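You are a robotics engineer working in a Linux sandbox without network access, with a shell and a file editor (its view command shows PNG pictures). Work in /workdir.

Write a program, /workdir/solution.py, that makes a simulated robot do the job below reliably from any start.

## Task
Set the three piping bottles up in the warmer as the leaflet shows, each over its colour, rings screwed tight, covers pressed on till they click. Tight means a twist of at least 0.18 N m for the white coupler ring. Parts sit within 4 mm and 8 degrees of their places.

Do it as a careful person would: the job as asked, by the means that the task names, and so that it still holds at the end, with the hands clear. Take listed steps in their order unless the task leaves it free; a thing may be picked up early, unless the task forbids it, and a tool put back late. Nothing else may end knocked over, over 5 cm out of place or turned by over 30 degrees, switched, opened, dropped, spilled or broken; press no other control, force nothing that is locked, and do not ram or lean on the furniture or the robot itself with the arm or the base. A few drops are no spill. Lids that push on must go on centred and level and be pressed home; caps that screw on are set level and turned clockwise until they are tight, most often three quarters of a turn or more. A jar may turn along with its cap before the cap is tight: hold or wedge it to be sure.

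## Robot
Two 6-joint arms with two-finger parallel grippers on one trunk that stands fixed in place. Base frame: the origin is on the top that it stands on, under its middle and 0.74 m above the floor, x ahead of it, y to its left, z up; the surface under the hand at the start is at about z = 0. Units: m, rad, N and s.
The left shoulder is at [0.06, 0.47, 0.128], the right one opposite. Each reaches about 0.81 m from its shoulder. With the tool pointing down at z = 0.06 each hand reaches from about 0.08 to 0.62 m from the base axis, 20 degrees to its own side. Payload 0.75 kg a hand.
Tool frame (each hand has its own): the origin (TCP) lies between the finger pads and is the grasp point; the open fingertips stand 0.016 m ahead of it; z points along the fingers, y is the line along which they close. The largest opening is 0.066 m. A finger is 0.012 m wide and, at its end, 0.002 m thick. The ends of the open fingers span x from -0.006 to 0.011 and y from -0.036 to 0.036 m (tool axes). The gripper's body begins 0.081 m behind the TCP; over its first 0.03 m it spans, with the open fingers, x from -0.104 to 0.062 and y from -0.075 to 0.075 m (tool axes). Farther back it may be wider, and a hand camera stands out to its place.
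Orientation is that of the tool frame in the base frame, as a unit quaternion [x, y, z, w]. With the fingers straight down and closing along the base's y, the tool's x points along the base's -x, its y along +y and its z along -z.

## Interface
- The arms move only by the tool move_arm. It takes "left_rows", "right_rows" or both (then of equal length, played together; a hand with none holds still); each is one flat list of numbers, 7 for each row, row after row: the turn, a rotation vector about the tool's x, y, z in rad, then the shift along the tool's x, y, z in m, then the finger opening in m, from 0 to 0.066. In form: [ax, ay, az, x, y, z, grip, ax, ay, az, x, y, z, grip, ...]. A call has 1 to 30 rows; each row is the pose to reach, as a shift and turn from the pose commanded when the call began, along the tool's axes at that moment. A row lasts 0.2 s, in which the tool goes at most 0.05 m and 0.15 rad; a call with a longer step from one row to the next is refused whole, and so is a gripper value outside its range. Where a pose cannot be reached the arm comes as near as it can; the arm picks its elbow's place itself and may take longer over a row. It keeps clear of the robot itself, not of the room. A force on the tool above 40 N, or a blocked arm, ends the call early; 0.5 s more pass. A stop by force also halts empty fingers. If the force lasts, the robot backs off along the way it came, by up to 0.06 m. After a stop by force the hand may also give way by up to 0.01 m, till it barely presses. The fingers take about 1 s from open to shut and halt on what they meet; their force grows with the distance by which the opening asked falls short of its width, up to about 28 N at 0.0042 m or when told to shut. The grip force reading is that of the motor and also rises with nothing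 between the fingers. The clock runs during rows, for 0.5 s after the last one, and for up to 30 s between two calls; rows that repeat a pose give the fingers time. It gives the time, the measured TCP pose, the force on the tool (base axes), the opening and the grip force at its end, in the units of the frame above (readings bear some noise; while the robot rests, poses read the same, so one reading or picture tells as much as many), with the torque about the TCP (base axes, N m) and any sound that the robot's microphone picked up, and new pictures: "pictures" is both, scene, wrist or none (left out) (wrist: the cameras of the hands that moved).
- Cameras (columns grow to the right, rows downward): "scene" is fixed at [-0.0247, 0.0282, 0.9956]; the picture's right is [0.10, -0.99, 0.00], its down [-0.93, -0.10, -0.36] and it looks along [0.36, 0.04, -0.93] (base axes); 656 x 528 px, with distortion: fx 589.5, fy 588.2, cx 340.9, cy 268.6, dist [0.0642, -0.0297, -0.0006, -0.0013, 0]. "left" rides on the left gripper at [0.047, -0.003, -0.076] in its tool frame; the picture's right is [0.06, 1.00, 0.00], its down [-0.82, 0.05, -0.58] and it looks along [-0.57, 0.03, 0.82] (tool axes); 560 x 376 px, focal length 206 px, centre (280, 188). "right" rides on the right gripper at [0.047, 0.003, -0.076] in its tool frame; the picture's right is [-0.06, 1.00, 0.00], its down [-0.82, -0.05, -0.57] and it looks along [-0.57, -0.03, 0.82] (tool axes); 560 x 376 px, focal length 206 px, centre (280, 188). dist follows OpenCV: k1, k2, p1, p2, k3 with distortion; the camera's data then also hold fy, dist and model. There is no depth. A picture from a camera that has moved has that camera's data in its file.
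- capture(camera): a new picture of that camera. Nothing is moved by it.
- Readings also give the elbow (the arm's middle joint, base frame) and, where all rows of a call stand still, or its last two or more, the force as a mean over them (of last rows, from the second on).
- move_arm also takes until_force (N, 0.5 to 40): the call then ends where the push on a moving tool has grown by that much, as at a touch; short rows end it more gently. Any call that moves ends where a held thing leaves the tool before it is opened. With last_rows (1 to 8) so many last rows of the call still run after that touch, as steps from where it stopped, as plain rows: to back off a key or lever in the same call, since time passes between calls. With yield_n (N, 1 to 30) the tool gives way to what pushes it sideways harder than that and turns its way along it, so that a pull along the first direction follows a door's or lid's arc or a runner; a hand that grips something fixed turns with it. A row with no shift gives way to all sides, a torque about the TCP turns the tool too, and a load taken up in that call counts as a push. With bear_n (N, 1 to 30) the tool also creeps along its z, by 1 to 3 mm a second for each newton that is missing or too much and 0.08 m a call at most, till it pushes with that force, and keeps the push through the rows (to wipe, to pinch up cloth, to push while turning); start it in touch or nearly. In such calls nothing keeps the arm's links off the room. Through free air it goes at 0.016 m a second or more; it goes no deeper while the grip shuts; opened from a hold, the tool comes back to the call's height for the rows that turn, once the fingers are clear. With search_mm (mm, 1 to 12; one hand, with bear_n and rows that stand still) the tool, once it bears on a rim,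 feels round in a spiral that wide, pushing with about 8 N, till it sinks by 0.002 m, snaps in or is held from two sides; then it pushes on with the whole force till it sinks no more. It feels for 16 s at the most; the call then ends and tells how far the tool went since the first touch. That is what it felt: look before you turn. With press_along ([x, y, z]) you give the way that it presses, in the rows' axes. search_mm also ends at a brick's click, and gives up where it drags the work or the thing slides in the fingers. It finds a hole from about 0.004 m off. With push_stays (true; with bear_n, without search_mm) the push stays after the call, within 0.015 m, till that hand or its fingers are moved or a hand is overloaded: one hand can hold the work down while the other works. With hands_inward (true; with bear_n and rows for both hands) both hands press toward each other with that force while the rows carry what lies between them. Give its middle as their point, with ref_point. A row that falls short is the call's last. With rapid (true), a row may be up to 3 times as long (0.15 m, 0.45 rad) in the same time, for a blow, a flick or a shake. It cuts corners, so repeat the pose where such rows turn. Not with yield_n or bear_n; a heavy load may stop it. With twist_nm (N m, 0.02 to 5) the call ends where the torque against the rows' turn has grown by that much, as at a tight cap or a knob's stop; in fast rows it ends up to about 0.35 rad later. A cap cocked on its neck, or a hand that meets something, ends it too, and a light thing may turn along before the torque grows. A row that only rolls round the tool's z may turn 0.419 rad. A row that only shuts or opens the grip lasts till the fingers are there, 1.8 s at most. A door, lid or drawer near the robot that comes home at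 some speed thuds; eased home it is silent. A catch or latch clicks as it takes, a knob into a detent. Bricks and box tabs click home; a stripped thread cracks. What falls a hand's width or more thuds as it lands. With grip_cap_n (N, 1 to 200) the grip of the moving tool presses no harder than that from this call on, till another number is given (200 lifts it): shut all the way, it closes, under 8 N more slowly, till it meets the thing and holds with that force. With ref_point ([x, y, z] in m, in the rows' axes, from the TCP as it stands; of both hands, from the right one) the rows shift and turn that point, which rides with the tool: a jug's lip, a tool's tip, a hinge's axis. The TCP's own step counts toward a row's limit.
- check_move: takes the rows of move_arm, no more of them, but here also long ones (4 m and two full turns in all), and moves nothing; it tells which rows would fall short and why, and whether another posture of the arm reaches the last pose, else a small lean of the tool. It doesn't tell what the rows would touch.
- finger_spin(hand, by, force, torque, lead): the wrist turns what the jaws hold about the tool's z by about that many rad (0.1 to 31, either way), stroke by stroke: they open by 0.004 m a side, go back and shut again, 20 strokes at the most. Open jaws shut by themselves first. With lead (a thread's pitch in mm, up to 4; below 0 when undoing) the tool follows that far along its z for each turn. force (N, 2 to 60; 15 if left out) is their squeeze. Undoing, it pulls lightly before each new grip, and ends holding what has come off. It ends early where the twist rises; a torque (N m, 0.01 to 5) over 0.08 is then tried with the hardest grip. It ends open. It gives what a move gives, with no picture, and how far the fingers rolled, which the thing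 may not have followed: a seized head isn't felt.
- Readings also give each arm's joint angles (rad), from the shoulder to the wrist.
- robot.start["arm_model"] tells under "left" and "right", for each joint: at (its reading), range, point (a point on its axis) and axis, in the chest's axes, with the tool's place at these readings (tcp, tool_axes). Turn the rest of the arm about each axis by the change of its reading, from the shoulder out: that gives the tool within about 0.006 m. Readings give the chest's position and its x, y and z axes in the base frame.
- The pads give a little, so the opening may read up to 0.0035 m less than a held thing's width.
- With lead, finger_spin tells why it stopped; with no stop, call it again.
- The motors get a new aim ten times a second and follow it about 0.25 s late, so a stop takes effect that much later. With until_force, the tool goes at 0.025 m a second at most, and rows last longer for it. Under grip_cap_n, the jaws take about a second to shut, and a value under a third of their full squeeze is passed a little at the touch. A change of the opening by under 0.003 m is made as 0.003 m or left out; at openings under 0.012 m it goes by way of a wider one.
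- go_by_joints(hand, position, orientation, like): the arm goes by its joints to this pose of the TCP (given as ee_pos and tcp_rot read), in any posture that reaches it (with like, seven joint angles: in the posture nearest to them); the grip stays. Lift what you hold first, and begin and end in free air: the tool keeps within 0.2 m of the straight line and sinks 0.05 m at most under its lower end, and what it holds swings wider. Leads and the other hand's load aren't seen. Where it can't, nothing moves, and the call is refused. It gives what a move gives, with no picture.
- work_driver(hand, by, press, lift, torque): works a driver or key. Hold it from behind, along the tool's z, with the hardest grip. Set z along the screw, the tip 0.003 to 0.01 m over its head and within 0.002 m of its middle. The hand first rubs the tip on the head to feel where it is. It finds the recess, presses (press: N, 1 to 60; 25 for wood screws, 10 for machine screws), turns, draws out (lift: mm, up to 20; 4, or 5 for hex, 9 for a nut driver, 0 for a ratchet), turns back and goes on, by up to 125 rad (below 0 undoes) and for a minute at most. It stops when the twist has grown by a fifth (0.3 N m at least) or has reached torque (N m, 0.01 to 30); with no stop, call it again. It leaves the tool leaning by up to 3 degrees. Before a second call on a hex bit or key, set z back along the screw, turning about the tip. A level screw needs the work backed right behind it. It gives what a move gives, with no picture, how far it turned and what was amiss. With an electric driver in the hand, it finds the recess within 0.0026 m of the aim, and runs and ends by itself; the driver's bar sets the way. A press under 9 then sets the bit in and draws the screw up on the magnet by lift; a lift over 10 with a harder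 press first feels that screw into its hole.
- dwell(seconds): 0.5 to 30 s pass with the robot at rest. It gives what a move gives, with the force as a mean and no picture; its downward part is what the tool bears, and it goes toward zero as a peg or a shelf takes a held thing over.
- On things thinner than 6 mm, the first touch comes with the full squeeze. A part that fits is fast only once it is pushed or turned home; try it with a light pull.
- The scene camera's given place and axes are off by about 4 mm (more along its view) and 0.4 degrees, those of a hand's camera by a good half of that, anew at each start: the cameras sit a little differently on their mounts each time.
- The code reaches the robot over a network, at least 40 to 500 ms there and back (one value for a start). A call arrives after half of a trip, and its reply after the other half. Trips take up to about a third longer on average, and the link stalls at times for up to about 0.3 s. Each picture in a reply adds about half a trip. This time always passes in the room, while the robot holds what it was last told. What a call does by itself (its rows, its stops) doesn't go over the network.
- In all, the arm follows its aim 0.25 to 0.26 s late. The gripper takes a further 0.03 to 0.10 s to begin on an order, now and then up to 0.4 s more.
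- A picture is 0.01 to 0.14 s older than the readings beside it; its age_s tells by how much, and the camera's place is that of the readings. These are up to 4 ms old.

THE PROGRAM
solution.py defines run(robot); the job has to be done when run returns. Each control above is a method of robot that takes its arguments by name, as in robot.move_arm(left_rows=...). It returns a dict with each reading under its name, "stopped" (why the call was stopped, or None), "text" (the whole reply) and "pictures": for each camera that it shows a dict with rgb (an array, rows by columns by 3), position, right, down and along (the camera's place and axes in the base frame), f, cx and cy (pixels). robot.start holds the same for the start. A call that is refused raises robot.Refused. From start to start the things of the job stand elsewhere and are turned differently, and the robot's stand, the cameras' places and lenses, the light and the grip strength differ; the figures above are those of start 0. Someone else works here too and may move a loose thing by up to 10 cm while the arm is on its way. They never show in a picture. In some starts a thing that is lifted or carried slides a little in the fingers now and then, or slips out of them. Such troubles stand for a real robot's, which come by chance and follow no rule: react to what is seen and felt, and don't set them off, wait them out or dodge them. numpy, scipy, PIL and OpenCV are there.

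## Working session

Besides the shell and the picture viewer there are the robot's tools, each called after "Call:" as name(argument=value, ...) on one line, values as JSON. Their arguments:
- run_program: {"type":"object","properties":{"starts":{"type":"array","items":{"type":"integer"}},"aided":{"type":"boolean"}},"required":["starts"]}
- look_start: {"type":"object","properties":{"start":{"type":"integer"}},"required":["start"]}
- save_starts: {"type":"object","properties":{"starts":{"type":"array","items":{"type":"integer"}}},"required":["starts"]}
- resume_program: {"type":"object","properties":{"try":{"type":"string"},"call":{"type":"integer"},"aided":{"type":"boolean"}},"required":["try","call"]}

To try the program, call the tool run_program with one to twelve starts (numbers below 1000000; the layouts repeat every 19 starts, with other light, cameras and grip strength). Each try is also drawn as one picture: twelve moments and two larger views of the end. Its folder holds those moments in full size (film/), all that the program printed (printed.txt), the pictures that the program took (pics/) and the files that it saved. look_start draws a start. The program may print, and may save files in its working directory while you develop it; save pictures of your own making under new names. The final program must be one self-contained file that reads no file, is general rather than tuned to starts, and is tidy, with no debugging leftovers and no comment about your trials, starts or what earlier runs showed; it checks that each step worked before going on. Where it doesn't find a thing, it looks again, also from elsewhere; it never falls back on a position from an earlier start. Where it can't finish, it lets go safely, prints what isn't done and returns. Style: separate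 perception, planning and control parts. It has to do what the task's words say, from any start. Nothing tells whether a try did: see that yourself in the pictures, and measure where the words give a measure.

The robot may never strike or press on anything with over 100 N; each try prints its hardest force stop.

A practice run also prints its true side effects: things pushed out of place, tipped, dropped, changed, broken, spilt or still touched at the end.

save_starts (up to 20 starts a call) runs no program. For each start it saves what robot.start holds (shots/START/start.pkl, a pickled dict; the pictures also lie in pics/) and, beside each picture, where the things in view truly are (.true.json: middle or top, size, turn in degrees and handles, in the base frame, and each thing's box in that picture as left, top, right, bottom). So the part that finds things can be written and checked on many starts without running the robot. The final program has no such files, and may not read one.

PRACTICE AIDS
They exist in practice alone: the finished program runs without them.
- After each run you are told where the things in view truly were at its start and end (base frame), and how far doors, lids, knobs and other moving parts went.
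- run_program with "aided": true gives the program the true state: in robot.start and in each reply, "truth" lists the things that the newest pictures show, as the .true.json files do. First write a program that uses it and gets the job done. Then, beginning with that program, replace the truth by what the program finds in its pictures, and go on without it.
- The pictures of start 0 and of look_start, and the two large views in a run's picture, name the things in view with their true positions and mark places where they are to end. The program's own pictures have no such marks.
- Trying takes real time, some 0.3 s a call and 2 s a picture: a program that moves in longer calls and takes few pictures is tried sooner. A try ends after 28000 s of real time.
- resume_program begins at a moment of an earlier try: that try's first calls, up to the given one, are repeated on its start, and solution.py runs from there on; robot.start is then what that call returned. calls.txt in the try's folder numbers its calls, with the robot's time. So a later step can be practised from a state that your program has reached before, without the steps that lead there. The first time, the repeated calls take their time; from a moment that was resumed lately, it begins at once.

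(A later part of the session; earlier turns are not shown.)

```bash
cd /workdir && cat src/30*.py src/40*.py src/50*.py
```

```text
# ----------------------------------------------------------------------------
# Perception: pictures, and fitting a shape's outline to their edges
# ----------------------------------------------------------------------------
COLOUR_AXES = np.array([[1 / 3, 1 / 3, 1 / 3], [-1, 0, 1], [-0.5, 1, -0.5]])


def tones(rgb):
    """Lightness, blueness and greenness on a log scale; shade changes the first alone."""
    return np.log(np.maximum(rgb, 0) + 10) @ COLOUR_AXES.T


class Picture:
    """A picture with its camera; a hand's picture also keeps the arm's readings."""

    def __init__(self, data, side=None, reading=None, gap=None):
        self.side, self.reading, self.gap = side, reading, gap
        self.rgb = np.asarray(data["rgb"], np.uint8)
        self.smooth = cv2.GaussianBlur(self.rgb.astype(np.float32), (0, 0), 0.6)
        axes = np.array([data["right"], data["down"], data["along"]], float).T
        self.pose = Pose(Rotation.from_matrix(axes).as_matrix(), np.array(data["position"], float))
        self.focal = np.array([data["f"], data.get("fy", data["f"])], float)
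        self.middle = np.array([data["cx"], data["cy"]], float) - 0.5
        self.lens = np.array(data.get("dist", np.zeros(5)), float)
        self.hidden = np.zeros(self.rgb.shape[:2], np.uint8)

    def scale(self, points):
        """Pixels to the metre at some points."""
        return self.focal[0] / np.linalg.norm(points - self.pose.p, axis=-1)

    def unmasked(self):
        twin = copy.copy(self)
        twin.hidden = np.zeros_like(self.hidden)
        return twin

    def distort(self, xy):
        if not self.lens.any():
            return xy
        k1, k2, p1, p2, k3 = self.lens
        x, y = xy[..., 0], xy[..., 1]
        rr = np.minimum(x * x + y * y, 1.2)
        radial = 1 + rr * (k1 + rr * (k2 + rr * k3))
        return np.stack([x * radial + 2 * p1 * x * y + p2 * (rr + 2 * x * x),
                         y * radial + p1 * (rr + 2 * y * y) + 2 * p2 * x * y], -1)

    def project(self, points):
        local = self.pose.inverse(points)
        return self.distort(local[..., :2] / np.maximum(local[..., 2:], 0.004)) * self.focal + self.middle

    def ray(self, pixels):
        seen = (np.asarray(pixels, float) - self.middle) / self.focal
        xy = seen
        for _ in range(5):
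            xy = xy + seen - self.distort(xy)
        return np.concatenate([xy, np.ones_like(xy[..., :1])], -1) @ self.pose.R.T

    def at_height(self, pixels, z):
        ray = self.ray(pixels)
        return self.pose.p + ray * (z - self.pose.p[2]) / np.minimum(ray[..., 2:], -1e-3)

    def silhouette(self, points, grow=0):
        """The mask of the convex hull of some points."""
        mask = np.zeros_like(self.hidden)
        if (self.pose.inverse(points)[:, 2] > 0.004).any():
            corners = cv2.convexHull((self.project(points).clip(-3000, 3000) * 8).round().astype(np.int32))
            cv2.fillConvexPoly(mask, corners, 1, shift=3)
            if grow:
                cv2.polylines(mask, [corners], True, 1, 2 * grow + 1, shift=3)
        return mask

    def shows(self, pixels, border=3):
        rows, columns = self.hidden.shape
        u, v = pixels[..., 0].round().astype(int), pixels[..., 1].round().astype(int)
        inside = (u >= border) & (u < columns - border) & (v >= border) & (v < rows - border)
        return inside & (self.hidden[v.clip(0, rows - 1), u.clip(0, columns - 1)] == 0)

    def sample(self, pixels, image=None):
        pixels = np.asarray(pixels, np.float32).reshape(-1, pixels.shape[-2], 2) if pixels.ndim != 3 \
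            else pixels.astype(np.float32)
        return cv2.remap(self.smooth if image is None else image, pixels[..., 0], pixels[..., 1],
                         cv2.INTER_LINEAR, borderMode=cv2.BORDER_REPLICATE)


@dataclass
class Outline:
    """The samples of a shape's outline that a picture should show."""
    points: np.ndarray
    pixels: np.ndarray
    normals: np.ndarray
    changes: np.ndarray


def visible_outline(picture, shape, pose, others=()):
    samples = shape.outline(pose.inverse(picture.pose.p))
    points = pose(samples[:, :3])
    pixels = picture.project(points)
    keep = np.zeros(len(points), bool)
    keep[np.unique((pixels / 1.4).round() @ (1, 1e4), return_index=True)[1]] = True
    keep &= picture.shows(pixels) & (picture.pose.inverse(points)[:, 2] > 0.01)
    samples, points, pixels = samples[keep], points[keep], pixels[keep]
    steps = np.r_[0.001, np.arange(0.002, 0.02, 0.002), np.arange(0.02, 0.17, 0.005)]
    sight = points[:, None] + unit(picture.pose.p - points)[:, None] * steps[:, None]
    keep = np.ones(len(points), bool)
    for body, place in [(shape, pose), *others]:
        keep &= ~body.hides(place.inverse(sight)).any(1)
    samples, points, pixels = samples[keep], points[keep], pixels[keep]
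    tangents = unit(picture.project(points + 1e-4 * samples[:, 3:6] @ pose.R.T) - pixels)
    normals = tangents[:, ::-1] * (1, -1)
    outward = picture.project(points + 1e-4 * samples[:, 6:9] @ pose.R.T) - pixels
    normals *= np.where((normals * outward).sum(1) < 0, -1, 1)[:, None]
    return Outline(samples[:, :3], pixels, normals, samples[:, 9:])


def edge_evidence(step, changes):
    """How well colour steps (samples by places by 3) agree with the expected changes: 0 to 1."""
    known = changes.any(1)[:, None]
    size = np.where(known, np.maximum((step * changes[:, None]).sum(-1), 0), np.linalg.norm(step, axis=-1))
    return size ** 2 / (size ** 2 + 0.14 ** 2)


def edges_near(picture, outline, reach):
    """The edges along each sample's normal: their offsets in pixels, and their evidence."""
    offsets = np.arange(-reach - 1.5, reach + 1.6, 0.5)
    line = outline.pixels[:, None] + offsets[:, None] * outline.normals[:, None]
    beside = (outline.normals[:, ::-1] * (1, -1))[:, None]
    colours = sum(picture.sample(line + k * beside) for k in (-1, 0, 1)) / 3
    slope = np.linalg.norm(colours[:, 2:] - colours[:, :-2], axis=-1)
    before, peak, after = slope[:, 1:-3], slope[:, 2:-2], slope[:, 3:-1]
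    crest = (peak > before) & (peak >= after)
    fine = 0.25 * (before - after) / np.minimum(before - 2 * peak + after, -1e-6)
    shade = tones(colours)
    evidence = edge_evidence(shade[:, 6:] - shade[:, :-6], outline.changes)
    return offsets[3:-3] + fine * crest, evidence * crest * picture.shows(line[:, 3:-3], 1)


@dataclass
class Fit:
    pose: Pose
    score: float
    count: int
    information: np.ndarray = None


def fit_shape(picture, shape, guess, slack, reach=6.0, others=(), pivot=None, axes=None, start=None):
    """Moves a shape till its outline lies on the picture's edges.

    slack: how far the guess may be off, as three shifts along and three turns about `axes`,
    the turns taken about `pivot`. The score is the share of the outline that found its edge.
    """
    axes = np.eye(3) if axes is None else axes
    pivot = guess.p if pivot is None else pivot
    slack = np.maximum(np.asarray(slack, float), 1e-6)
    pose, fit = start or guess, Fit(guess, 0.0, 0)
    for band in [reach / 2 ** k for k in range(6) if reach / 2 ** k > 2] + [2.0, 2.0]:
        outline = visible_outline(picture, shape, pose, others)
        if len(outline.points) < 8:
            return Fit(guess, 0.0, 0)
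        offsets, evidence = edges_near(picture, outline, np.ceil(band * 1.3))
        for width in (band / 2, band / 2, band / 3, band / 4):
            points = pose(outline.points)
            pixels = picture.project(points)
            here = ((pixels - outline.pixels) * outline.normals).sum(1)
            weights = evidence * np.exp(-0.5 * ((offsets - here[:, None]) / width) ** 2)
            mass = weights.sum(1)
            miss = (weights * offsets).sum(1) / (mass + 1e-9) - here
            trust = mass / (mass + 0.25) / width ** 2 / 3
            centre = (pose @ guess.inverse)(pivot)
            gradient = np.stack([((picture.project(points + 1e-4 * axis) - pixels) * outline.normals).sum(1)
                                 for axis in np.eye(3)], 1) / 1e-4
            jacobian = np.hstack([gradient @ axes, np.cross(points - centre, gradient) @ axes])
            moved = np.r_[(centre - pivot) @ axes, rotation_vector(pose.R @ guess.R.T) @ axes]
            information = jacobian.T @ (jacobian * trust[:, None])
            step = np.linalg.solve(information + np.diag(slack ** -2),
                                   jacobian.T @ (trust * miss) - moved / slack ** 2)
            pose = pose.turned(axes @ step[3:], centre).shifted(axes @ step[:3])
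        near = np.abs(offsets - here[:, None]) < 1.2
        fit = Fit(pose, float((evidence * near).max(1).mean()), len(points), information)
    return fit


def best_shift(picture, shape, pose, radius, others=()):
    """The picture shift, up to `radius` pixels, that best lays an outline on edges, and its score."""
    outline = visible_outline(picture, shape, pose, others)
    if len(outline.points) < 8:
        return np.zeros(2), 0.0
    chosen = slice(None, None, max(1, len(outline.points) // 90))
    pixels, normals, changes = outline.pixels[chosen], outline.normals[chosen], outline.changes[chosen]
    stride = max(1.5, radius / 14)
    steps = np.arange(-radius, radius + 0.1, stride)
    shifts = np.array(list(itertools.product(steps, steps)))
    shifts = shifts[np.linalg.norm(shifts, axis=1) <= radius]
    image = tones(cv2.GaussianBlur(picture.rgb.astype(np.float32), (0, 0), stride / 2)).astype(np.float32)
    places = pixels[:, None] + shifts
    across = normals[:, None] * stride
    beside = across[..., ::-1] * (1, -1)
    step = picture.sample(places + across, image) - picture.sample(places - across, image)
    drift = picture.sample(places + beside, image) - picture.sample(places - beside, image)
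    straight = np.clip(1 - np.linalg.norm(drift, axis=-1) / (np.linalg.norm(step, axis=-1) + 1e-6), 0, 1)
    shown = picture.shows(places)
    scores = np.where(shown, edge_evidence(step / 2, changes) * straight, 0.15).mean(0)
    best = np.argmax(scores * (1 - 0.15 * (shifts ** 2).sum(1) / radius ** 2))
    return shifts[best], float(scores[best])


# ----------------------------------------------------------------------------
# Perception: calibrating the arms and their cameras on the fingers and the warmer
# ----------------------------------------------------------------------------
SIDES = ("left", "right")


def read_pose(reply, side):
    return Pose(Rotation.from_quat(reply[side + "_tcp_rot"]).as_matrix(),
                np.array(reply[side + "_ee_pos"], float))


def free_twists(axes, pivot, point):
    """How a point shifts and turns for shifts along, and turns about, three axes through a pivot."""
    return np.block([[axes, np.cross(axes.T, point - pivot).T], [np.zeros((3, 3)), axes]])


@dataclass
class Sighting:
    """Where a hand's picture shows the fingers or the warmer, in the camera's frame."""
    picture: Picture
    of_fingers: bool
    seen: Pose
    weight: np.ndarray


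class Calibration:
    """Each arm's joint offsets and camera mount, and the warmer's place, by robust least squares."""

    OFFSET_SPREAD = (0.015, 0.008, 0.008, 0.04, 0.03, 0.03)
    MOUNT_SPREAD = (0.0025, 0.0025, 0.0025, 0.005, 0.005, 0.005)
    SPREAD = np.array((OFFSET_SPREAD + MOUNT_SPREAD) * 2 + (1.0, 1.0, 3.0))
    NOISE = np.diag(np.array([0.0005] * 3 + [0.002] * 3) ** 2)
    OFFSETS = {"left": slice(0, 6), "right": slice(12, 18)}
    MOUNTS = {"left": slice(6, 12), "right": slice(18, 24)}
    PLACE = slice(24, 27)

    def __init__(self, start):
        self.arms = {side: Arm(start, side) for side in SIDES}
        self.given = {side: read_pose(start, side).inverse @ Picture(start["pictures"][side]).pose
                      for side in SIDES}
        self.scene = Picture(start["pictures"]["scene"]).pose
        self.state = np.zeros(27)
        self.information = np.diag(self.SPREAD ** -2)
        self.sightings = {}

    def offsets(self, side):
        return self.state[self.OFFSETS[side]]

    def mount(self, side):
        """The camera's pose in the tool frame."""
        change = self.state[self.MOUNTS[side]]
        return self.given[side].turned(change[3:]).shifted(change[:3])

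    def tool(self, picture):
        return self.arms[picture.side].pose(picture.reading + self.offsets(picture.side))

    def place(self, picture):
        """Gives a picture its camera's pose."""
        picture.pose = self.tool(picture) @ self.mount(picture.side) if picture.side else self.scene
        return picture

    @property
    def warmer(self):
        x, y, yaw = self.state[self.PLACE]
        return upright(x, y, 0, yaw)

    @warmer.setter
    def warmer(self, pose):
        self.state[self.PLACE] = *pose.p[:2], pose.yaw

    def jacobian(self, side, q, of_fingers=False):
        """How the miss between a sighting and what is expected shrinks with each unknown."""
        tool = self.arms[side].pose(q)
        point = tool.p if of_fingers else self.warmer.p
        jacobian = np.zeros((6, 27))
        jacobian[:, self.MOUNTS[side]] = -free_twists(tool.R, tool(self.mount(side).p), point)
        if not of_fingers:
            jacobian[:, self.OFFSETS[side]] = -self.arms[side].twists(q, point)
            jacobian[[0, 1, 5], self.PLACE] = np.eye(3)
        return jacobian

    def note(self, picture, of_fingers, fit):
        weight = np.linalg.solve(np.eye(6) + fit.information @ self.NOISE, fit.information)
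        self.sightings[picture, of_fingers] = Sighting(picture, of_fingers, picture.pose.inverse @ fit.pose, weight)

    def solve(self):
        for tolerance in (1e4, 1e3, 100, 30, 12, 12, 12):
            self.information = np.diag(self.SPREAD ** -2)
            pull = -self.information @ self.state
            for sighting in self.sightings.values():
                side = sighting.picture.side
                q = sighting.picture.reading + self.offsets(side)
                tool = self.arms[side].pose(q)
                seen = tool @ self.mount(side) @ sighting.seen
                expected = tool if sighting.of_fingers else self.warmer
                miss = np.r_[seen.p - expected.p, rotation_vector(seen.R @ expected.R.T)]
                weight = sighting.weight / (1 + miss @ sighting.weight @ miss / tolerance)
                jacobian = self.jacobian(side, q, sighting.of_fingers)
                self.information = self.information + jacobian.T @ weight @ jacobian
                pull += jacobian.T @ weight @ miss
                sighting.miss = miss, miss @ sighting.weight @ miss  #dev
            self.state = self.state + np.linalg.solve(self.information, pull)

    def see_fingers(self, picture):
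        tool, camera = self.tool(picture), picture.pose.p
        fit = fit_shape(picture.unmasked(), Fingers(picture.gap), tool, [0.003] * 3 + [0.006] * 3,
                        reach=10, pivot=camera)
        if fit.score > 0.6:
            shift = free_twists(np.eye(3), tool.p, camera)
            fit.information = shift.T @ fit.information @ shift
            self.note(picture, True, fit)

    def see_warmer(self, picture, things, radius):
        """Looks for the warmer within `radius` pixels of where it is expected."""
        guess = self.warmer
        others = occluders(picture, Thing("warmer", WARMER, guess), things)
        pixel = picture.project(guess(WARMER.centre))
        shift = best_shift(picture, WARMER, guess, radius, others)[0]
        aim = turn_between(unit(picture.ray(pixel)), unit(picture.ray(pixel + shift)))
        fit = fit_shape(picture, WARMER, guess.turned(rotation_vector(aim), picture.pose.p),
                        [0.01] * 3 + [0.06] * 3, reach=8 if radius > 10 else 4, others=others)
        if fit.score > 0.6 and fit.count > 50:
            self.note(picture, False, fit)
        else:
            self.sightings.pop((picture, False), None)

    def align_scene(self, picture, things):
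        """Shifts the scene camera so that it sees the warmer where the hands do."""
        warmer = Thing("warmer", WARMER, self.warmer)
        fit = measure(picture, warmer, things, 0.03)
        if fit.score > 0.6:
            self.scene = self.scene.shifted(warmer.centre - fit.pose(WARMER.centre))

    def count(self, side):
        return sum(picture.side == side and not of_fingers for picture, of_fingers in self.sightings)


# ----------------------------------------------------------------------------
# Perception: measuring a thing that is about where it is expected
# ----------------------------------------------------------------------------
def occluders(picture, thing, things):
    """The shapes that may stand between the camera and a thing."""
    sight = np.linspace(thing.centre, picture.pose.p, 40)
    return [(other.shape, other.pose) for other in things if other is not thing
            and other.shape.distance(other.pose.inverse(sight)).min() < thing.shape.radius + 0.02]


def measure(picture, thing, things, search, lift=0.0015, tilt=0.008, spin=0.1):
    """Fits a thing that may lie `search` metres from its pose, on the same level."""
    others, centre = occluders(picture, thing, things), thing.centre
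    pixel = picture.project(centre)
    scale = picture.focal[0] / length(centre - picture.pose.p)
    shift = best_shift(picture, thing.shape, thing.pose, max(3.0, search * scale), others)[0]
    start = thing.pose.shifted(picture.at_height(pixel + shift, centre[2]) - centre)
    return fit_shape(picture, thing.shape, start, (0.004, 0.004, lift, tilt, tilt, spin),
                     reach=min(8.0, 3.0 + 0.0015 * scale), others=others, pivot=start(Z * thing.shape.height / 2))


def register(picture, shape, pose, pivot, radius, slack, others=()):
    """Fits a shape that may show up to `radius` metres beside its pose, across the line of sight."""
    pixel, scale = picture.project(pivot), picture.scale(pivot)
    shift = best_shift(picture, shape, pose, max(3.0, radius * scale), others)[0]
    offset = unit(picture.ray(pixel + shift)) - unit(picture.ray(pixel))
    offset *= length(pivot - picture.pose.p)
    return fit_shape(picture, shape, pose.shifted(offset), slack, reach=min(8.0, 3.0 + 0.0015 * scale),
                     others=others, pivot=pivot + offset)


class Track:
    """The middle of a resting thing, from the sight lines of pictures taken on the way to it."""

    def __init__(self, middle):
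        self.information = np.diag(np.array([0.02, 0.02, 0.0025]) ** -2)
        self.middle = middle

    def add(self, camera, seen):
        along = np.outer(*[unit(seen - camera)] * 2)
        weight = (np.eye(3) - along) / 0.0004 ** 2 + along / (0.025 * length(seen - camera)) ** 2
        self.information = np.linalg.inv(np.linalg.inv(self.information) + np.eye(3) * 0.0004 ** 2) + weight
        self.middle = self.middle + np.linalg.solve(self.information, weight @ (seen - self.middle))


def measure_held(picture, shape, tool, hold, pad, slide, swing):
    """Fits a part between the fingers, where it can slide along the pads and swing between them."""
    return fit_shape(picture, shape, tool @ hold, (slide, 0.0004, slide, 0.01, swing, 0.01),
                     reach=3 + slide * 2500, pivot=tool(pad), axes=tool.R)
```

```bash
cd /workdir && cat src/55*.py src/58*.py
```

```text
# ----------------------------------------------------------------------------
# Perception: searching the table for things
# ----------------------------------------------------------------------------
COLOURS = ("orange", "green", "purple")
CELL = 0.003
TABLE = np.stack(np.meshgrid(np.arange(-0.09, 0.84, CELL), np.arange(-0.66, 0.66, CELL), [0.0],
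                             indexing="ij"), -1)[:, :, 0]


def ramp(values, low, high):
    return np.clip((values - low) / (high - low), 0, 1)


def against_wood(picture):
    """The picture's tones less those of the wooden top around each pixel."""
    shade = tones(picture.smooth).astype(np.float32)
    small = cv2.resize(shade, None, fx=0.25, fy=0.25, interpolation=cv2.INTER_AREA)
    pixels = np.indices(small.shape[:2])[::-1].transpose(1, 2, 0) * 4 + 1.5
    ground, shown = picture.at_height(pixels, 0), picture.shows(pixels, 0)
    top = shown & (np.abs(ground[..., 0] - 0.32) < 0.3) & (np.abs(ground[..., 1]) < 0.55)
    samples = small[top if top.sum() > 50 else shown]
    wood = np.broadcast_to(np.median(samples[samples[:, 1] <= np.percentile(samples[:, 1], 50)], 0), small.shape)
    for spread, tolerance in ((20, 0.22), (6, 0.15)):
        alike = np.exp(-0.5 * (((small - wood)[..., 1:] / (tolerance, 0.06)) ** 2).sum(-1)) * shown
        wood = ((cv2.GaussianBlur(small * alike[..., None], (0, 0), spread) + 0.02 * wood)
                / (cv2.GaussianBlur(alike, (0, 0), spread)[..., None] + 0.02))
    return shade - cv2.resize(wood.astype(np.float32), shade.shape[1::-1])


def materials(picture):
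    """How much each pixel looks like each material, from 0 to 1."""
    light, blue, green = against_wood(picture).transpose(2, 0, 1)
    plain = ramp(np.abs(green + 0.03), 0.22, 0.12)
    grey = ramp(blue, 0.10, 0.28) * plain
    wood = ramp(np.abs(blue + 0.05), 0.3, 0.18) * plain
    return {"wood": wood, "hole": wood * ramp(light, -0.12, -0.35), "white": grey * ramp(light, 0.0, 0.3),
            "paper": grey * ramp(light, -0.25, 0.0), "black": grey * ramp(light, -0.12, -0.36),
            "steel": grey * ramp(light, -0.7, -0.35), "orange": ramp(blue, -0.28, -0.5),
            "green": ramp(green, 0.12, 0.24), "purple": ramp(green, -0.17, -0.29)}


def disc(radius):
    return lambda x, y: np.hypot(x, y) - radius


def slab(half_x, half_y, shift=0.0):
    return lambda x, y: np.maximum(np.abs(x) - half_x, np.abs(y - shift) - half_y)


@dataclass(frozen=True)
class Look:
    """How a kind of thing shows from above at some level: a patch of material and a margin without it."""
    shape: object
    material: str
    level: float
    patch: object
    margin: object
    yaws: tuple = (0.0,)
    finest: float = 380.0
    gain: float = 1.0

    def kernel(self, yaw):
        half = int((self.shape.radius + 0.04) / CELL)
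        x, y = (np.indices((2 * half + 1,) * 2) - half) * CELL
        x, y = x * np.cos(yaw) + y * np.sin(yaw), y * np.cos(yaw) - x * np.sin(yaw)
        patch = self.patch(x, y) < 0
        margin = (self.margin(x, y) < 0) & (self.patch(x, y) > 0.004)
        return (patch / patch.sum() - margin / margin.sum()).astype(np.float32)


HALF_TURN = tuple(np.radians(np.arange(-180, 0, 7.5)))
LOOKS = {
    "leaflet": Look(LEAFLET, "paper", 0.0, slab(0.21, 0.009, -0.0875), slab(0.245, 0.018, -0.0965),
                    tuple(np.radians(np.arange(-132, -47, 3))), 200.0),
    "warmer": Look(WARMER, "black", 0.035, slab(0.12, 0.042), slab(0.145, 0.067), HALF_TURN, 200.0),
    "block": Look(BLOCK, "hole", 0.014, lambda x, y: disc(0.008)(np.minimum(np.abs(x), np.abs(np.abs(x) - 0.05)), y),
                  slab(0.075, 0.02), HALF_TURN),
    "bottle": Look(BOTTLE, "", 0.04, disc(0.02), disc(0.055), finest=250.0, gain=1.6),
    "ring": Look(RING, "white", 0.012, disc(0.018), disc(0.034)),
    "cover": Look(COVER, "black", 0.01, disc(0.011), disc(0.028)),
    "tip": Look(TIP, "steel", 0.008, disc(0.011), disc(0.028)),
}


def resting_poses(kind, place, yaw, fallen):
    """The ways in which a thing may rest at a place; if `fallen`, also after a fall."""
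    shape, turns = LOOKS[kind].shape, np.radians(np.arange(0, 360, 20))
    standing = [upright(*place, turn) for turn in (turns[::2] / 4 if kind == "bottle" else [yaw])]
    if kind != "cover" and not fallen:
        return standing
    middle = place + Z * (BOTTLE.half[0] if kind == "bottle" else shape.radius)
    on_side = [lying(middle, turn, shape) for turn in turns]
    return on_side + standing if fallen else on_side


def unobstructed(picture, things):
    """Which pixels show neither the fingers nor a known thing."""
    covered = picture.hidden.copy()
    for thing in things:
        covered |= picture.silhouette(thing.pose(thing.shape.hull), int(0.003 * picture.scale(thing.centre)))
    return covered == 0


def spots(picture, look, material, free, floor, count):
    """The places and yaws at which the free part of a picture best matches a look, with the match."""
    points = TABLE + Z * (floor + look.level)
    pixels = picture.project(points)
    shown = picture.shows(pixels) & (picture.scale(points) > look.finest)
    view = picture.sample(pixels, materials(picture)[material] * free)
    view = np.where(shown, view, 0.25).astype(np.float32)
    matches = np.array([cv2.filter2D(view, -1, look.kernel(yaw)) for yaw in look.yaws])
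    best, found = matches.max(0) * look.gain, []
    for _ in range(count):
        i, j = np.unravel_index(best.argmax(), best.shape)
        if best[i, j] < 0.3:
            break
        found.append((TABLE[i, j] + Z * floor, look.yaws[matches[:, i, j].argmax()], min(1.0, best[i, j])))
        cv2.circle(best, (int(j), int(i)), int((look.shape.radius + 0.012) / CELL), 0, -1)
    return found


def likeness(picture, thing):
    """The share of a thing's silhouette that is of its material."""
    inside = (picture.silhouette(thing.pose(thing.shape.hull)) > 0) & (picture.hidden == 0)
    values = materials(picture)[thing.colour or LOOKS[thing.kind].material][inside]
    return values.mean() if len(values) > 10 else 0.0


def examine(picture, kind, colour, place, yaw, things, fallen):
    """Fits a thing, in the best of its resting poses, to what a picture shows at a place."""
    spin = 0.001 if kind in ("ring", "tip") and not fallen else 0.15
    options = [Thing(kind, LOOKS[kind].shape, pose, colour) for pose in resting_poses(kind, place, yaw, fallen)]
    others, radius = occluders(picture, options[0], things), max(3.0, 0.008 * picture.scale(place))
    options.sort(key=lambda thing: -best_shift(picture, thing.shape, thing.pose, radius, others)[1])
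    fit = max((measure(picture, thing, things, 0.01, spin=spin) for thing in options[:3]), key=lambda f: f.score)
    return Thing(kind, LOOKS[kind].shape, fit.pose, colour), fit.score


@dataclass
class Find:
    thing: Thing
    quality: float
    picture: Picture


def search(pictures, kind, things, count=1, colour="", fallen=False, floor=0.0, tolerance=0.026):
    """Up to `count` things of a kind, besides those known, that the pictures agree on; best first."""
    look, finds = LOOKS[kind], []
    free = {picture: unobstructed(picture, things) for picture in pictures}
    for picture in pictures:
        for place, yaw, match in spots(picture, look, colour or look.material, free[picture], floor, count + 2):
            if distance_to(place[None] + Z * look.level, things)[0] > 0.004:
                thing, score = examine(picture, kind, colour, place, yaw, things, fallen)
                finds.append(Find(thing, match * score, picture))
    finds = sorted((find for find in finds if find.quality > 0.2),
                   key=lambda find: -find.quality ** 2 * find.picture.scale(find.thing.centre))
    ranked = []
    while finds:
        thing = finds[0].thing
        alike = [length(find.thing.centre - thing.centre) < tolerance for find in finds]
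        hits = {find.picture: find.quality for find in list(itertools.compress(finds, alike))[::-1]}
        finds = [find for find, same in zip(finds, alike) if not same]
        misses = sum(in_plain_view(picture, free[picture], thing) for picture in pictures if picture not in hits)
        support = sum(quality - 0.15 for quality in hits.values()) - 0.12 * misses
        thing.debug = (round(support, 2), len(hits), misses, round(max(hits.values()), 2))  #dev
        if support > 0.15 and max(hits.values()) > 0.33:
            ranked.append((support, thing))
    return [thing for _, thing in sorted(ranked, key=lambda pair: -pair[0])[:count]]


def in_plain_view(picture, free, thing):
    pixels = picture.project(thing.pose(thing.shape.hull))
    if not picture.shows(pixels).all() or picture.scale(thing.centre) < 1.1 * LOOKS[thing.kind].finest:
        return False
    return bool(free[tuple(pixels.round().astype(int).T[::-1])].all())


def bare(picture, thing):
    """Whether a picture shows nothing but wood where a thing should be."""
    hull, scale = thing.pose(thing.shape.hull), picture.scale(thing.centre)
    if scale < LOOKS[thing.kind].finest or not picture.shows(picture.project(hull)).all():
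        return False
    other = 1 - materials(picture)["wood"][picture.silhouette(hull, int(0.005 * scale)) > 0]
    return other.sum() < 0.2 * picture.silhouette(hull).sum()


def read_labels(pictures, warmer, things):
    """The warmer's pose with its labels on the -y side and their colours along x; None if unclear."""
    label = np.array([(x, -WARMER.half[1], z) for x in np.linspace(-0.018, 0.018, 9) for z in np.linspace(0.02, 0.04, 6)])
    readings = []
    for pose in (warmer.pose, warmer.pose.turned(Z * np.pi)):
        seen = np.zeros((3, len(COLOURS)))
        for picture, slot in itertools.product(pictures, range(3)):
            points = pose(label + X * (slot - 1) * WARMER.pitch)
            pixels = picture.project(points)
            facing = -unit(picture.pose.p - points.mean(0)) @ pose.R[:, 1]
            if facing > 0.15 and picture.shows(pixels).all():
                free = unobstructed(picture, [thing for thing in things if thing.kind == "bottle"])
                shares = np.array([picture.sample(pixels, materials(picture)[colour] * free).mean()
                                   for colour in COLOURS])
                seen[slot] += facing * picture.scale(points[0]) / 500 * shares
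        for order in itertools.permutations(range(3)):
            readings.append((np.sqrt(seen[range(3), order]).sum(), pose, [COLOURS[k] for k in order]))
    readings.sort(key=lambda reading: -reading[0])
    read_labels.debug = [round(r[0], 2) for r in readings[:3]]  #dev
    return readings[0][1:] if readings[0][0] > readings[1][0] + 0.4 else None


# ----------------------------------------------------------------------------
# Perception: what is known of the workplace
# ----------------------------------------------------------------------------
STEPS = ("bottle", "tip", "ring", "cover")
SEATS = {"bottle": 0.014, "tip": 0.0995, "ring": 0.0995, "cover": 0.119}
RING_HOME, THREAD_PITCH = 0.0935, 0.003


class Workplace:
    """Where things are, and what stands in each socket of the warmer, from the bottle up."""

    def __init__(self, arms):
        self.things = [Thing("post", CAMERA_POST, UNMOVED)]
        self.things += [Thing("foot", ARM_FOOT, upright(*arm.shoulder[:2])) for arm in arms.values()]
        self.stacks = [[], [], []]
        self.colours = self.overview = None

    def of(self, *kinds):
        return [thing for thing in self.things if thing.kind in kinds]

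    @property
    def warmer(self):
        return self.of("warmer")[0]

    @property
    def seated(self):
        return [part for stack in self.stacks for part in stack]

    def loose(self, *kinds):
        return [part for part in self.of(*(kinds or STEPS)) if part not in self.seated]

    def without(self, *things):
        return [thing for thing in self.things if thing not in things]

    def seat(self, kind, slot):
        """The pose in which a part rests when it has been set down in its place."""
        if kind == "bottle":
            return self.warmer.pose @ upright((slot - 1) * WARMER.pitch, 0, SEATS[kind])
        return upright(*self.stacks[slot][0].pose.p[:2], SEATS[kind])

    def find(self, pictures, kind, colour="", **options):
        """Searches for the things of a kind that are not accounted for; tells whether all are now."""
        total = 3 if kind in STEPS[1:] else 1
        missing = total - sum(thing.colour == colour for thing in self.of(kind))
        found = search(pictures, kind, self.things, missing, colour, **options) if missing else []
        self.things += found
        trace_found(kind, found, missing)  #dev
        return len(found) == missing

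    def find_parts(self, pictures, **options):
        wanted = [("bottle", colour) for colour in COLOURS] + [("ring", ""), ("cover", ""), ("tip", "")]
        return all([self.find(pictures, kind, colour, **options) for kind, colour in wanted])

    def move_warmer(self, pose):
        """Takes note of the warmer's new pose; what stands in it goes along."""
        change = upright(*pose.p[:2], 0, pose.yaw) @ self.warmer.pose.inverse
        for thing in [self.warmer, *self.seated]:
            thing.pose = change @ thing.pose

    def watch(self, pictures, busy):
        """Finds again the loose parts, but for the one `busy`, that have left their places."""
        gone = [part for part in self.loose() if part is not busy and any(
            bare(picture, part) and (picture.side or not bare(self.overview, part)) for picture in pictures)]
        if gone: trace("   GONE", [(part.name, part.centre * 1e3) for part in gone])  #dev
        self.things = self.without(*gone)
        for part in gone:
            self.find(pictures, part.kind, part.colour)
        return bool(gone)

    def bearings(self, picture, focus, radius, held=(), unsure=None):
        """The shift and level turn of a camera that the warmer and its parts call for, or None."""
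        frame, sure = self.warmer.pose, [part for part in self.seated if part is not unsure]
        whole = Assembly([(thing.shape, thing.pose) for thing in [self.warmer, *sure]], frame)
        others = occluders(picture, self.warmer, self.loose("bottle")) + list(held)
        others += [(unsure.shape, unsure.pose)] if unsure else []
        fit = register(picture, whole, frame, focus, radius, [0.004] * 3 + [0.012] * 3, others)
        trace_fit("assembly", fit, frame, focus)  #dev
        if fit.score > 0.45 and fit.count > 60:
            seen = fit.pose(frame.inverse(focus))
            return UNMOVED.turned(-Z * rotation_vector(fit.pose.R @ frame.R.T)[2], seen).shifted(focus - seen)

    def centre_stack(self, picture, slot, held=()):
        """Measures where the top of a stack is, since a bottle has some play in its socket."""
        stack = self.stacks[slot]
        frame, neck = stack[0].pose, stack[0].pose(Z * NECK.height)
        top = Assembly([(NECK, frame)] + [(part.shape, part.pose) for part in stack[1:]], frame)
        others = [(part.shape, part.pose) for part in self.seated if part not in stack[1:]] + list(held)
        fit = register(picture, top, frame, neck, 0.002, (0.0015, 0.0015, 0.0004, 0.005, 0.005, 0.001), others)
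        trace_fit("stack", fit, frame, neck)  #dev
        if fit.score > 0.45 and fit.count > 25:
            for part in stack:
                part.pose = part.pose.shifted((fit.pose(Z * NECK.height) - neck) * (1, 1, 0))

    def in_place(self, picture, part):
        """Whether a part in the warmer shows where it belongs, rather than tilted, raised or not at all."""
        shape = Assembly([(part.shape, UNMOVED)], UNMOVED)
        others = [(thing.shape, thing.pose) for thing in [self.warmer, *self.seated] if thing is not part]
        snug = register(picture, shape, part.pose, part.centre, 0.002, (0.001, 0.001, 0.0006, 0.015, 0.015, 0.02), others)
        free = register(picture, shape, part.pose, part.centre, 0.008, (0.002, 0.002, 0.004, 0.1, 0.1, 0.05), others)
        trace_fit("snug " + part.name, snug, part.pose, part.centre); trace_fit("free " + part.name, free, part.pose, part.centre)  #dev
        shift, turn = part.pose.gap_to(free.pose)
        return snug.score > 0.35 and (free.score < snug.score + 0.1 or (shift < 0.004 and turn < 0.1))

    def undone(self):
        """What is still to do, in words."""
        names = self.colours or ("first", "second", "third")
        for name, stack in zip(names, self.stacks):
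            for part in stack:
                if not part.fast:
                    yield f"the {part.kind} at the {name} place is not fastened"
            for kind in STEPS[len(stack):]:
                yield f"the {kind} at the {name} place is not set"
```

```bash
cd /workdir && cat src/60*.py src/70*.py
```

```text
# ----------------------------------------------------------------------------
# Planning: clearance, grasps and routes
# ----------------------------------------------------------------------------
@dataclass(frozen=True)
class Grip:
    """How a kind of part is held: where along its axis, by which point of the pads, how wide it is there."""
    height: float
    pad: tuple
    width: float
    opening: float


GRIPS = {"bottle": Grip(0.058, (0.001, 0, 0.010), 0.040, 0.064),
         "tip": Grip(0.019, (0.002, 0, 0.010), 0.018, 0.040),
         "ring": Grip(0.011, (0.002, 0, 0.010), 0.037, 0.056),
         "cover": Grip(0.015, (0.003, 0, 0.0125), 0.020, 0.040)}
FINGERTIP = np.array([0.003, 0.0, 0.018])
LEANS = np.radians([0, 12, -12, 24, -24, 35, -35, 45, -45, 55, -55, 65, -65, 78, -78, 90, -90,
                    102, -102, 115, -115, 135, -135])
STAND_OFF = 0.055
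OPEN = 0.066
CAMERA_PLACE, CLEAR_SIGHT = np.array([0.047, 0.0, -0.076]), unit([-0.25, 0.0, 0.95])
TIGHT, ROOMY = 0.010, 0.030


def hold_for(kind, lean):
    """A part's pose in the tool frame, when the fingers lean that much from its axis."""
    axes = tool_axes(0, lean).T
    return Pose(axes, GRIPS[kind].pad - axes[:, 2] * GRIPS[kind].height)


def spun(kind, pose):
    """The poses that a part's symmetry makes alike and that keep the jaws level."""
    count = 2 if abs(pose.R[2, 2]) < 0.7 else 4 if kind == "bottle" else 24
    return [Pose(pose.R @ rotation(Z * 2 * np.pi * k / count), pose.p) for k in range(count)]


def room(arm, q, gap, things, load=None):
    """The clearance of an arm; `load` gives the points of what it holds, in the tool frame."""
    elbow, wrist, tool = arm.links(q)
    fingers = tool(finger_skin(round(gap, 3)))
    if load is not None:
        fingers = np.vstack([fingers, tool(load)])
    body = tool(GRIPPER_BODY)
    forearm = np.vstack([np.linspace(wrist, tool(-Z * 0.14), 3), np.linspace(wrist, elbow, 8)[1:5]])
    distances = distance_to(np.vstack([fingers, body, forearm]), things)
    return min(distances[:len(fingers)].min() + 0.006, distances[len(fingers):-len(forearm)].min(),
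               distances[-len(forearm):].min() - 0.04, body[:, 2].min() + 0.002)


@dataclass
class Stance:
    """A tool pose to work at, with the arm's angles there and at the stand-off above it."""
    tool: Pose
    q: np.ndarray
    above: np.ndarray
    cost: float


def strain(arm, q):
    """A cost for postures near the end of the reach, of a joint's range, or of a straight wrist."""
    span = length(arm.links(q)[1] - arm.shoulder)
    return (max(0, span - 0.575) / 0.025 + max(0, 0.26 - span) / 0.05 + 0.04 * q[5] ** 2
            + 3 * max(0, abs(q[5]) - 2.5) + 0.15 * q[3] ** 2 + 3 * max(0, 0.55 - q[4]) + 4 * max(0, q[4] - 1.95))


def crowding(clear):
    return 2.5 * max(0, 1 - (clear - TIGHT) / (ROOMY - TIGHT)) ** 2


def best_stance(arm, tools, gap, things, liking=None):
    """The least awkward of some tool poses that the arm reaches with room to spare."""
    options = []
    for tool in tools:
        q, above = arm.solve(tool), arm.solve(tool.shifted(Z * STAND_OFF))
        if q is not None and above is not None and np.abs(above - q).max() < 0.7:
            cost = strain(arm, above) + 0.8 * np.arccos(np.clip(-tool.R[2, 2], -1, 1)) ** 2
            options.append(Stance(tool, q, above, cost + (liking(q) if liking else 0)))
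    best = None
    for option in sorted(options, key=lambda stance: stance.cost):
        if best and best.cost <= option.cost:
            break
        clear = min(room(arm, q, gap, things) for q in (option.q, (option.q + option.above) / 2, option.above))
        option.cost += crowding(clear)
        if clear > TIGHT and (best is None or option.cost < best.cost):
            best = option
    return best


def stance_for(arm, kind, pose, hold, gap, things, liking=None):
    tools = [place @ hold.inverse for place in spun(kind, pose)]
    return best_stance(arm, [tool for tool in tools if tool.R[2, 2] < -0.35], gap, things, liking)


def stances(arms, kind, pose, things):
    """For each arm and lean, the best stance at a part in some pose."""
    options = {(side, lean): stance_for(arm, kind, pose, hold_for(kind, lean), GRIPS[kind].opening, things)
               for (side, arm), lean in itertools.product(arms.items(), LEANS)}
    return {key: stance for key, stance in options.items() if stance}


@dataclass
class Transfer:
    """One arm's plan to take a part and to set it down: in a slot of the warmer, or else on the table."""
    part: Thing
    side: str
    hold: Pose
    take: Stance
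    goal: Pose
    slot: int
    cost: float


def cheapest(takes, gives):
    """The arm and lean that suit two sets of stances best, and the cost."""
    costs = {key: takes[key].cost + gives[key].cost for key in takes if key in gives}
    return min(costs.items(), key=lambda item: item[1], default=(None, 100.0))


def free_places(part, things, count):
    """Places on the table between the arms with much room around them."""
    places = TABLE[::7, ::7].reshape(-1, 3)
    places = places[(np.abs(places[:, 0] - 0.27) < 0.17) & (np.abs(places[:, 1]) < 0.3)]
    clear = np.minimum(*(distance_to(places + Z * z, [t for t in things if t is not part]) for z in (0.007, 0.04)))
    worth = np.minimum(clear, 0.06) - 0.04 * np.linalg.norm(places - (0.26, 0, 0), axis=1)
    chosen = []
    for _ in range(count):
        chosen.append(places[worth.argmax()])
        worth[np.linalg.norm(places - chosen[-1], axis=1) < 0.09] = -1
    return chosen


def plan_transfer(arms, workplace, kind, slots):
    """The next transfer for one of some slots; an awkward part goes to a better place on the table first."""
    parts = workplace.loose(kind)
    takes = {part: stances(arms, kind, part.pose, workplace.without(part)) for part in parts}
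    gives = {slot: stances(arms, kind, workplace.seat(kind, slot), workplace.without(*workplace.stacks[slot]))
             for slot in slots}
    ways = {(part, slot): cheapest(takes[part], gives[slot]) for part in parts for slot in slots
            if part.colour in ("", workplace.colours[slot])}
    count = min(len(parts), len(slots))
    matchings = [list(zip(some, order)) for some in itertools.combinations(parts, count)
                 for order in itertools.permutations(slots, count)]
    pairs = min((pairs for pairs in matchings if all(pair in ways for pair in pairs)),
                key=lambda pairs: sum(ways[pair][1] for pair in pairs))
    part, slot = min(pairs, key=lambda pair: ways[pair][1])
    (key, cost), goal, place = ways[part, slot], workplace.seat(kind, slot), slot
    detour = 0.9
    if cost > detour + (1.2 if kind == "cover" else 0.4):
        for spot in free_places(part, workplace.things, 3):
            for pose in resting_poses(kind, spot, 0.0, kind == "cover")[::2]:
                there = stances(arms, kind, pose, workplace.without(part))
                first, first_cost = cheapest(takes[part], there)
                total = first_cost + cheapest(there, gives[slot])[1] + detour
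                if total < cost:
                    key, cost, goal, place = first, total, pose, None
    return key and Transfer(part, key[0], hold_for(kind, key[1]), takes[part][key], goal, place, cost)


@dataclass
class Stroke:
    """How a hand turns a ring: its first pose in the ring's frame, and how far it can turn from there."""
    side: str
    grasp: Pose
    span: float
    cost: float


def plan_stroke(arms, ring, things):
    """The longest easy stroke, clockwise, with the fingers as upright as the reach allows."""
    step, best = np.radians(10), None
    for (side, arm), lean in itertools.product(arms.items(), np.radians([0, 8, 16, 24, 32, 42, -12, -24])):
        grasps = [hold_for("ring", lean).inverse.turned(-Z * step * k, np.zeros(3)) for k in range(36)]
        postures = [arm.solve(ring.pose @ grasp, spare=0.008) for grasp in grasps]
        clear = [-1 if q is None else room(arm, q, GRIPS["ring"].opening, things) for q in postures]
        for first in range(36):
            if clear[first] < TIGHT or arm.solve((ring.pose @ grasps[first]).shifted(Z * 0.04)) is None:
                continue
            worst = 0
            for count in range(1, 17):
                last, here = (first + count - 1) % 36, (first + count) % 36
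                if clear[here] < TIGHT or np.abs(postures[here] - postures[last]).max() > 0.45:
                    break
                worst = max(worst, *(0.3 * strain(arm, postures[k]) + crowding(clear[k]) for k in (last, here)))
                cost = 2.0 / (count * step) + 3 * lean ** 2 + worst
                if count > 2 and (best is None or cost < best.cost):
                    best = Stroke(side, grasps[first], count * step, cost)
    return best


def plan_press(arms, cover, things):
    """The arm and stance with which the shut fingertips best press on a cover."""
    options = []
    for (side, arm), lean in itertools.product(arms.items(), np.radians([0, 8, 16, 24, 35, -12, -24])):
        axes = tool_axes(0, lean).T
        stance = stance_for(arm, "cover", cover.pose, Pose(axes, FINGERTIP - axes[:, 2] * COVER.height), 0.0, things)
        options += [(side, stance)] if stance else []
    return min(options, key=lambda option: option[1].cost, default=None)


def raised(arm, q, height, radius=1.0):
    """The posture with the tool at least that high, drawn toward the shoulder as far as needed."""
    tool = arm.pose(q)
    out = heading(q[0])
    reach = (tool.p - arm.shoulder) @ out
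    for pull in np.arange(max(0, reach - radius), 0.4, 0.02):
        lifted = arm.solve(tool.shifted(Z * max(0, height - tool.p[2]) - out * pull), spare=0.01)
        if lifted is not None and np.abs(lifted - q)[3:].max() < 1.2:
            return lifted
    return q - [0, max(0, height - tool.p[2]) / max(reach, 0.25), 0, 0, 0, 0]


def sweep(arm, start, end):
    """About how far the tool, or a corner of it, goes between two postures."""
    poses = [arm.pose(q) for q in np.linspace(start, end, 5)]
    return np.sum([a.gap_to(b) for a, b in zip(poses, poses[1:])], axis=0)


def plan_route(arm, start, end, gap, things, load=None):
    """Postures that lead from one to another: clear of what is known, and over anything bottle high."""
    def lowest(tool):
        return tool(load if load is not None else [FINGERTIP])[:, 2].min()

    ends = [(arm.pose(q), room(arm, q, gap, things, load)) for q in (start, end)]
    routes = [[start, end]]
    for height in (0.14, 0.18, 0.22, 0.26, 0.31):
        first, last = raised(arm, start, height), raised(arm, end, height)
        routes.append([start, first, last, end])
        if height > 0.2:
            routes.append([start, first, raised(arm, first, height, 0.33), raised(arm, last, height, 0.33), last, end])
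    best, best_spare = None, -np.inf
    for route in routes:
        spare = np.inf
        for a, b in zip(route, route[1:]):
            shift, turn = sweep(arm, a, b)
            for q in np.linspace(a, b, 2 + int(shift / 0.02 + turn / 0.2))[1:]:
                tool = arm.pose(q)
                wanted = min(ROOMY, *(clear - 0.004 + 0.12 * length(tool.p - pose.p) for pose, clear in ends))
                height = min(0.11, *(lowest(pose) - 0.015 + 0.6 * length((tool.p - pose.p)[:2]) for pose, _ in ends))
                spare = min(spare, room(arm, q, gap, things, load) - wanted, (lowest(tool) - height) / 3)
                if spare < best_spare:
                    break
        if spare > best_spare:
            best, best_spare = route, spare
        if spare >= 0:
            break
    return best[1:] if best_spare > -0.015 else None


def parked(arm):
    """A posture to the arm's own side, out of the scene camera's view of the work."""
    swing = 1.2 * np.sign(arm.shoulder[1])
    return arm.solve(Pose(tool_axes(swing), arm.shoulder * (1, 1, 0) + heading(swing) * 0.28 + Z * 0.28))


def survey_postures(arm):
    """Postures, high over everything, from which the hand's camera sees its half of the table."""
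    side = np.sign(arm.shoulder[1])
    places = ((0.26, 0.18, 0.0, -0.4), (0.38, 0.30, 1.0, -0.3), (0.34, 0.26, 1.57, -0.45))
    postures = [arm.solve(Pose(tool_axes(-inward * side, pitch), np.array([x, y * side, 0.29])))
                for x, y, inward, pitch in places]
    return [q for q in postures if q is not None]


def views_of(arm, point, distances, things, lowest):
    """Postures from which the hand's camera has a point in the part of its picture that is clear."""
    views = []
    for yaw, pitch, roll, distance in itertools.product(
            np.radians(np.arange(0, 360, 30)), (-0.35, 0.0, 0.4, 0.8), (-0.3, 0.0, 0.3), distances):
        axes = tool_axes(yaw, pitch, roll)
        place = point - axes @ (CAMERA_PLACE + CLEAR_SIGHT * distance)
        q = arm.solve(Pose(axes, place), spare=0.01) if place[2] > lowest else None
        if (q is not None and abs(q[3]) < 1.6 and q[4] > 0.3 and abs(q[5]) < 2.7
                and room(arm, q, OPEN, things) > 0.04):
            views.append((q, distance))
    return views


def tour(start, postures):
    """The postures in an order that keeps the ways between them short."""
    left, order = list(postures), []
    while left:
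        left.sort(key=lambda q: -np.abs(q - start).max())
        start = left.pop()
        order.append(start)
    return order


def calibration_views(calibration, side, things, count):
    """The views of the warmer that tell most about an arm's offsets."""
    options = []
    for q, distance in views_of(calibration.arms[side], calibration.warmer(WARMER.centre),
                                (0.2, 0.27, 0.36, 0.46), things, 0.15):
        noise = np.array([0.0005] * 3 + [0.003] * 3) * (distance / 0.2) ** 1.5
        jacobian = calibration.jacobian(side, q) / noise[:, None]
        options.append((q, jacobian.T @ jacobian))
    information, chosen = calibration.information, []
    for _ in range(min(count, len(options))):
        best = int(np.argmax([np.linalg.slogdet(information + gain)[1] for _, gain in options]))
        q, gain = options.pop(best)
        information = information + gain
        chosen.append(q)
    return chosen


# ----------------------------------------------------------------------------
# Control: one hand
# ----------------------------------------------------------------------------
class Setback(Exception):
    """A step did not work out; it may be tried again."""


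class Hand:
    """Moves an arm along paths of joint angles, making up for its offsets and its friction."""

    def __init__(self, robot, side, calibration):
        self.robot, self.side, self.calibration = robot, side, calibration
        self.arm = calibration.arms[side]
        self.opening, self.sounds = OPEN, []
        self.bias = UNMOVED
        self.part = self.hold = None
        self.read(robot.start)
        self.command = self.reading

    def read(self, reply):
        self.reply = reply
        self.reading = self.arm.angles(reply[self.side + "_joint angles"])
        self.gap = reply[self.side + "_finger_gap"]
        self.force = np.array(reply[self.side + "_contact_force"], float)
        self.torque = np.array(reply[self.side + "_ft_torque"], float)
        self.shot = reply["pictures"].get(self.side)
        if reply.get("heard"):
            self.sounds.append(str(reply["heard"]))

    @property
    def q(self):
        return self.reading + self.calibration.offsets(self.side)

    @property
    def pose(self):
        """The tool's pose, with the correction that the camera gave at this place."""
        return self.bias @ self.arm.pose(self.q)

    @property
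    def load(self):
        """The shape and pose of what is held, as a list of one or none."""
        return [(self.part.shape, self.pose @ self.hold)] if self.part else []

    def picture(self):
        """What the hand's camera shows now, with the fingers masked."""
        if self.shot is None:
            self.shot = self.robot.capture(camera=self.side)["pictures"][self.side]
            record(shot=pack({self.side: self.shot}))  #dev
        picture = Picture(self.shot, self.side, self.reading, self.gap)
        picture.pose = self.pose @ self.calibration.mount(self.side)
        for hull in Fingers(self.gap).hulls():
            picture.hidden |= picture.silhouette(self.pose(hull), grow=3)
        return picture

    def friction_lag(self, q):
        """How far each joint trails its command; the shoulder's friction grows with its load."""
        elbow, wrist, tool = self.arm.links(q)
        lever = np.array([elbow, wrist, tool(-Z * 0.11)]) - self.arm.shoulder
        load = abs(lever @ heading(q[0]) @ (1.0, 0.5, 1.0))
        return np.array([0.001, 0.0038 + 0.0107 * load, 0.0072, 0.0022, 0.0032, 0.0024])

    def send(self, commands, look=None, **options):
        """Plays joint commands as rows, in as many calls as they need."""
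        for first in range(0, len(commands), 30):
            chunk = commands[first:first + 30]
            origin = self.arm.pose(self.command).inverse
            rows = []
            for command in chunk:
                row = origin @ self.arm.pose(command)
                rows += [float(value) for value in (*rotation_vector(row.R), *row.p, self.opening)]
            if look and first + 30 >= len(commands):
                options["pictures"] = look
            self.previous = self.command, self.reading, chunk  #dev
            self.read(self.robot.move_arm(**{self.side + "_rows": rows}, **options))
            self.command = self.reading if self.reply["stopped"] else chunk[-1]
            trace_call(self, options)  #dev
            if self.reply["stopped"]:
                break

    def follow(self, path, touching=False, **options):
        """Goes along true joint angles. If `touching`, a push that builds up stays on record."""
        most = self.friction_lag(self.q)
        way, before, commands = np.clip((self.command - self.reading) / most, -1, 1), self.q, []
        for q in path:
            way = np.where(np.abs(q - before) > 0.0008, np.sign(q - before), way)
            commands.append(q - self.calibration.offsets(self.side) + way * self.friction_lag(q))
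            before = q
        self.send(commands, **options)
        if not touching and not self.reply["stopped"]:
            self.command = self.reading + way * self.friction_lag(self.q)

    def travel(self, route, pace=1.0, look=None):
        """Goes through some postures, easing from each to the next."""
        path, start, self.bias = [], self.q, UNMOVED
        for end in route:
            shift, turn = sweep(self.arm, start, end)
            if shift > 0.003 or turn > 0.02:
                count = int(np.ceil(max(shift / 0.055, turn / 0.24) / pace)) + 1
                shares = np.arange(1, count + 1) / count
                path += [start + (end - start) * share for share in shares ** 2 * (3 - 2 * shares)]
                start = end
        self.follow(path + [route[-1]], rapid=True, look=look)
        self.check()

    def check(self):
        if self.reply["stopped"]:
            raise Setback(f"the {self.side} arm was stopped: {self.reply['stopped']}")

    def through(self, poses):
        """The joint path through some tool poses."""
        path = [self.arm.solve(self.bias.inverse @ pose, spare=0.001) for pose in poses]
        if any(q is None for q in path) or np.abs(np.diff([self.q, *path], axis=0)).max() > 0.8:
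            raise Setback(f"the {self.side} arm cannot reach there")
        return path

    def glide(self, pose, step=0.015, **options):
        """Goes straight to a pose, by `step` a row."""
        start = self.pose
        shift, turn = start.gap_to(pose)
        count = max(1, int(np.ceil(max(shift / step, turn / 0.08))))
        path = self.through([start.toward(pose, (k + 1) / count) for k in range(count)])
        self.follow(path + path[-1:], **options)
        self.check()

    def rise(self, height, look=None):
        """Lifts the tool straight up, or as far up as it can go."""
        for share in (1.0, 0.75, 0.5, 0.25):
            target = self.pose.shifted(Z * height * share)
            if self.arm.solve(self.bias.inverse @ target, spare=0.002) is not None:
                return self.glide(target, look=look)

    def grip(self, opening, force=200, look=None):
        self.opening = opening
        self.send([self.command], look=look, grip_cap_n=force)
```

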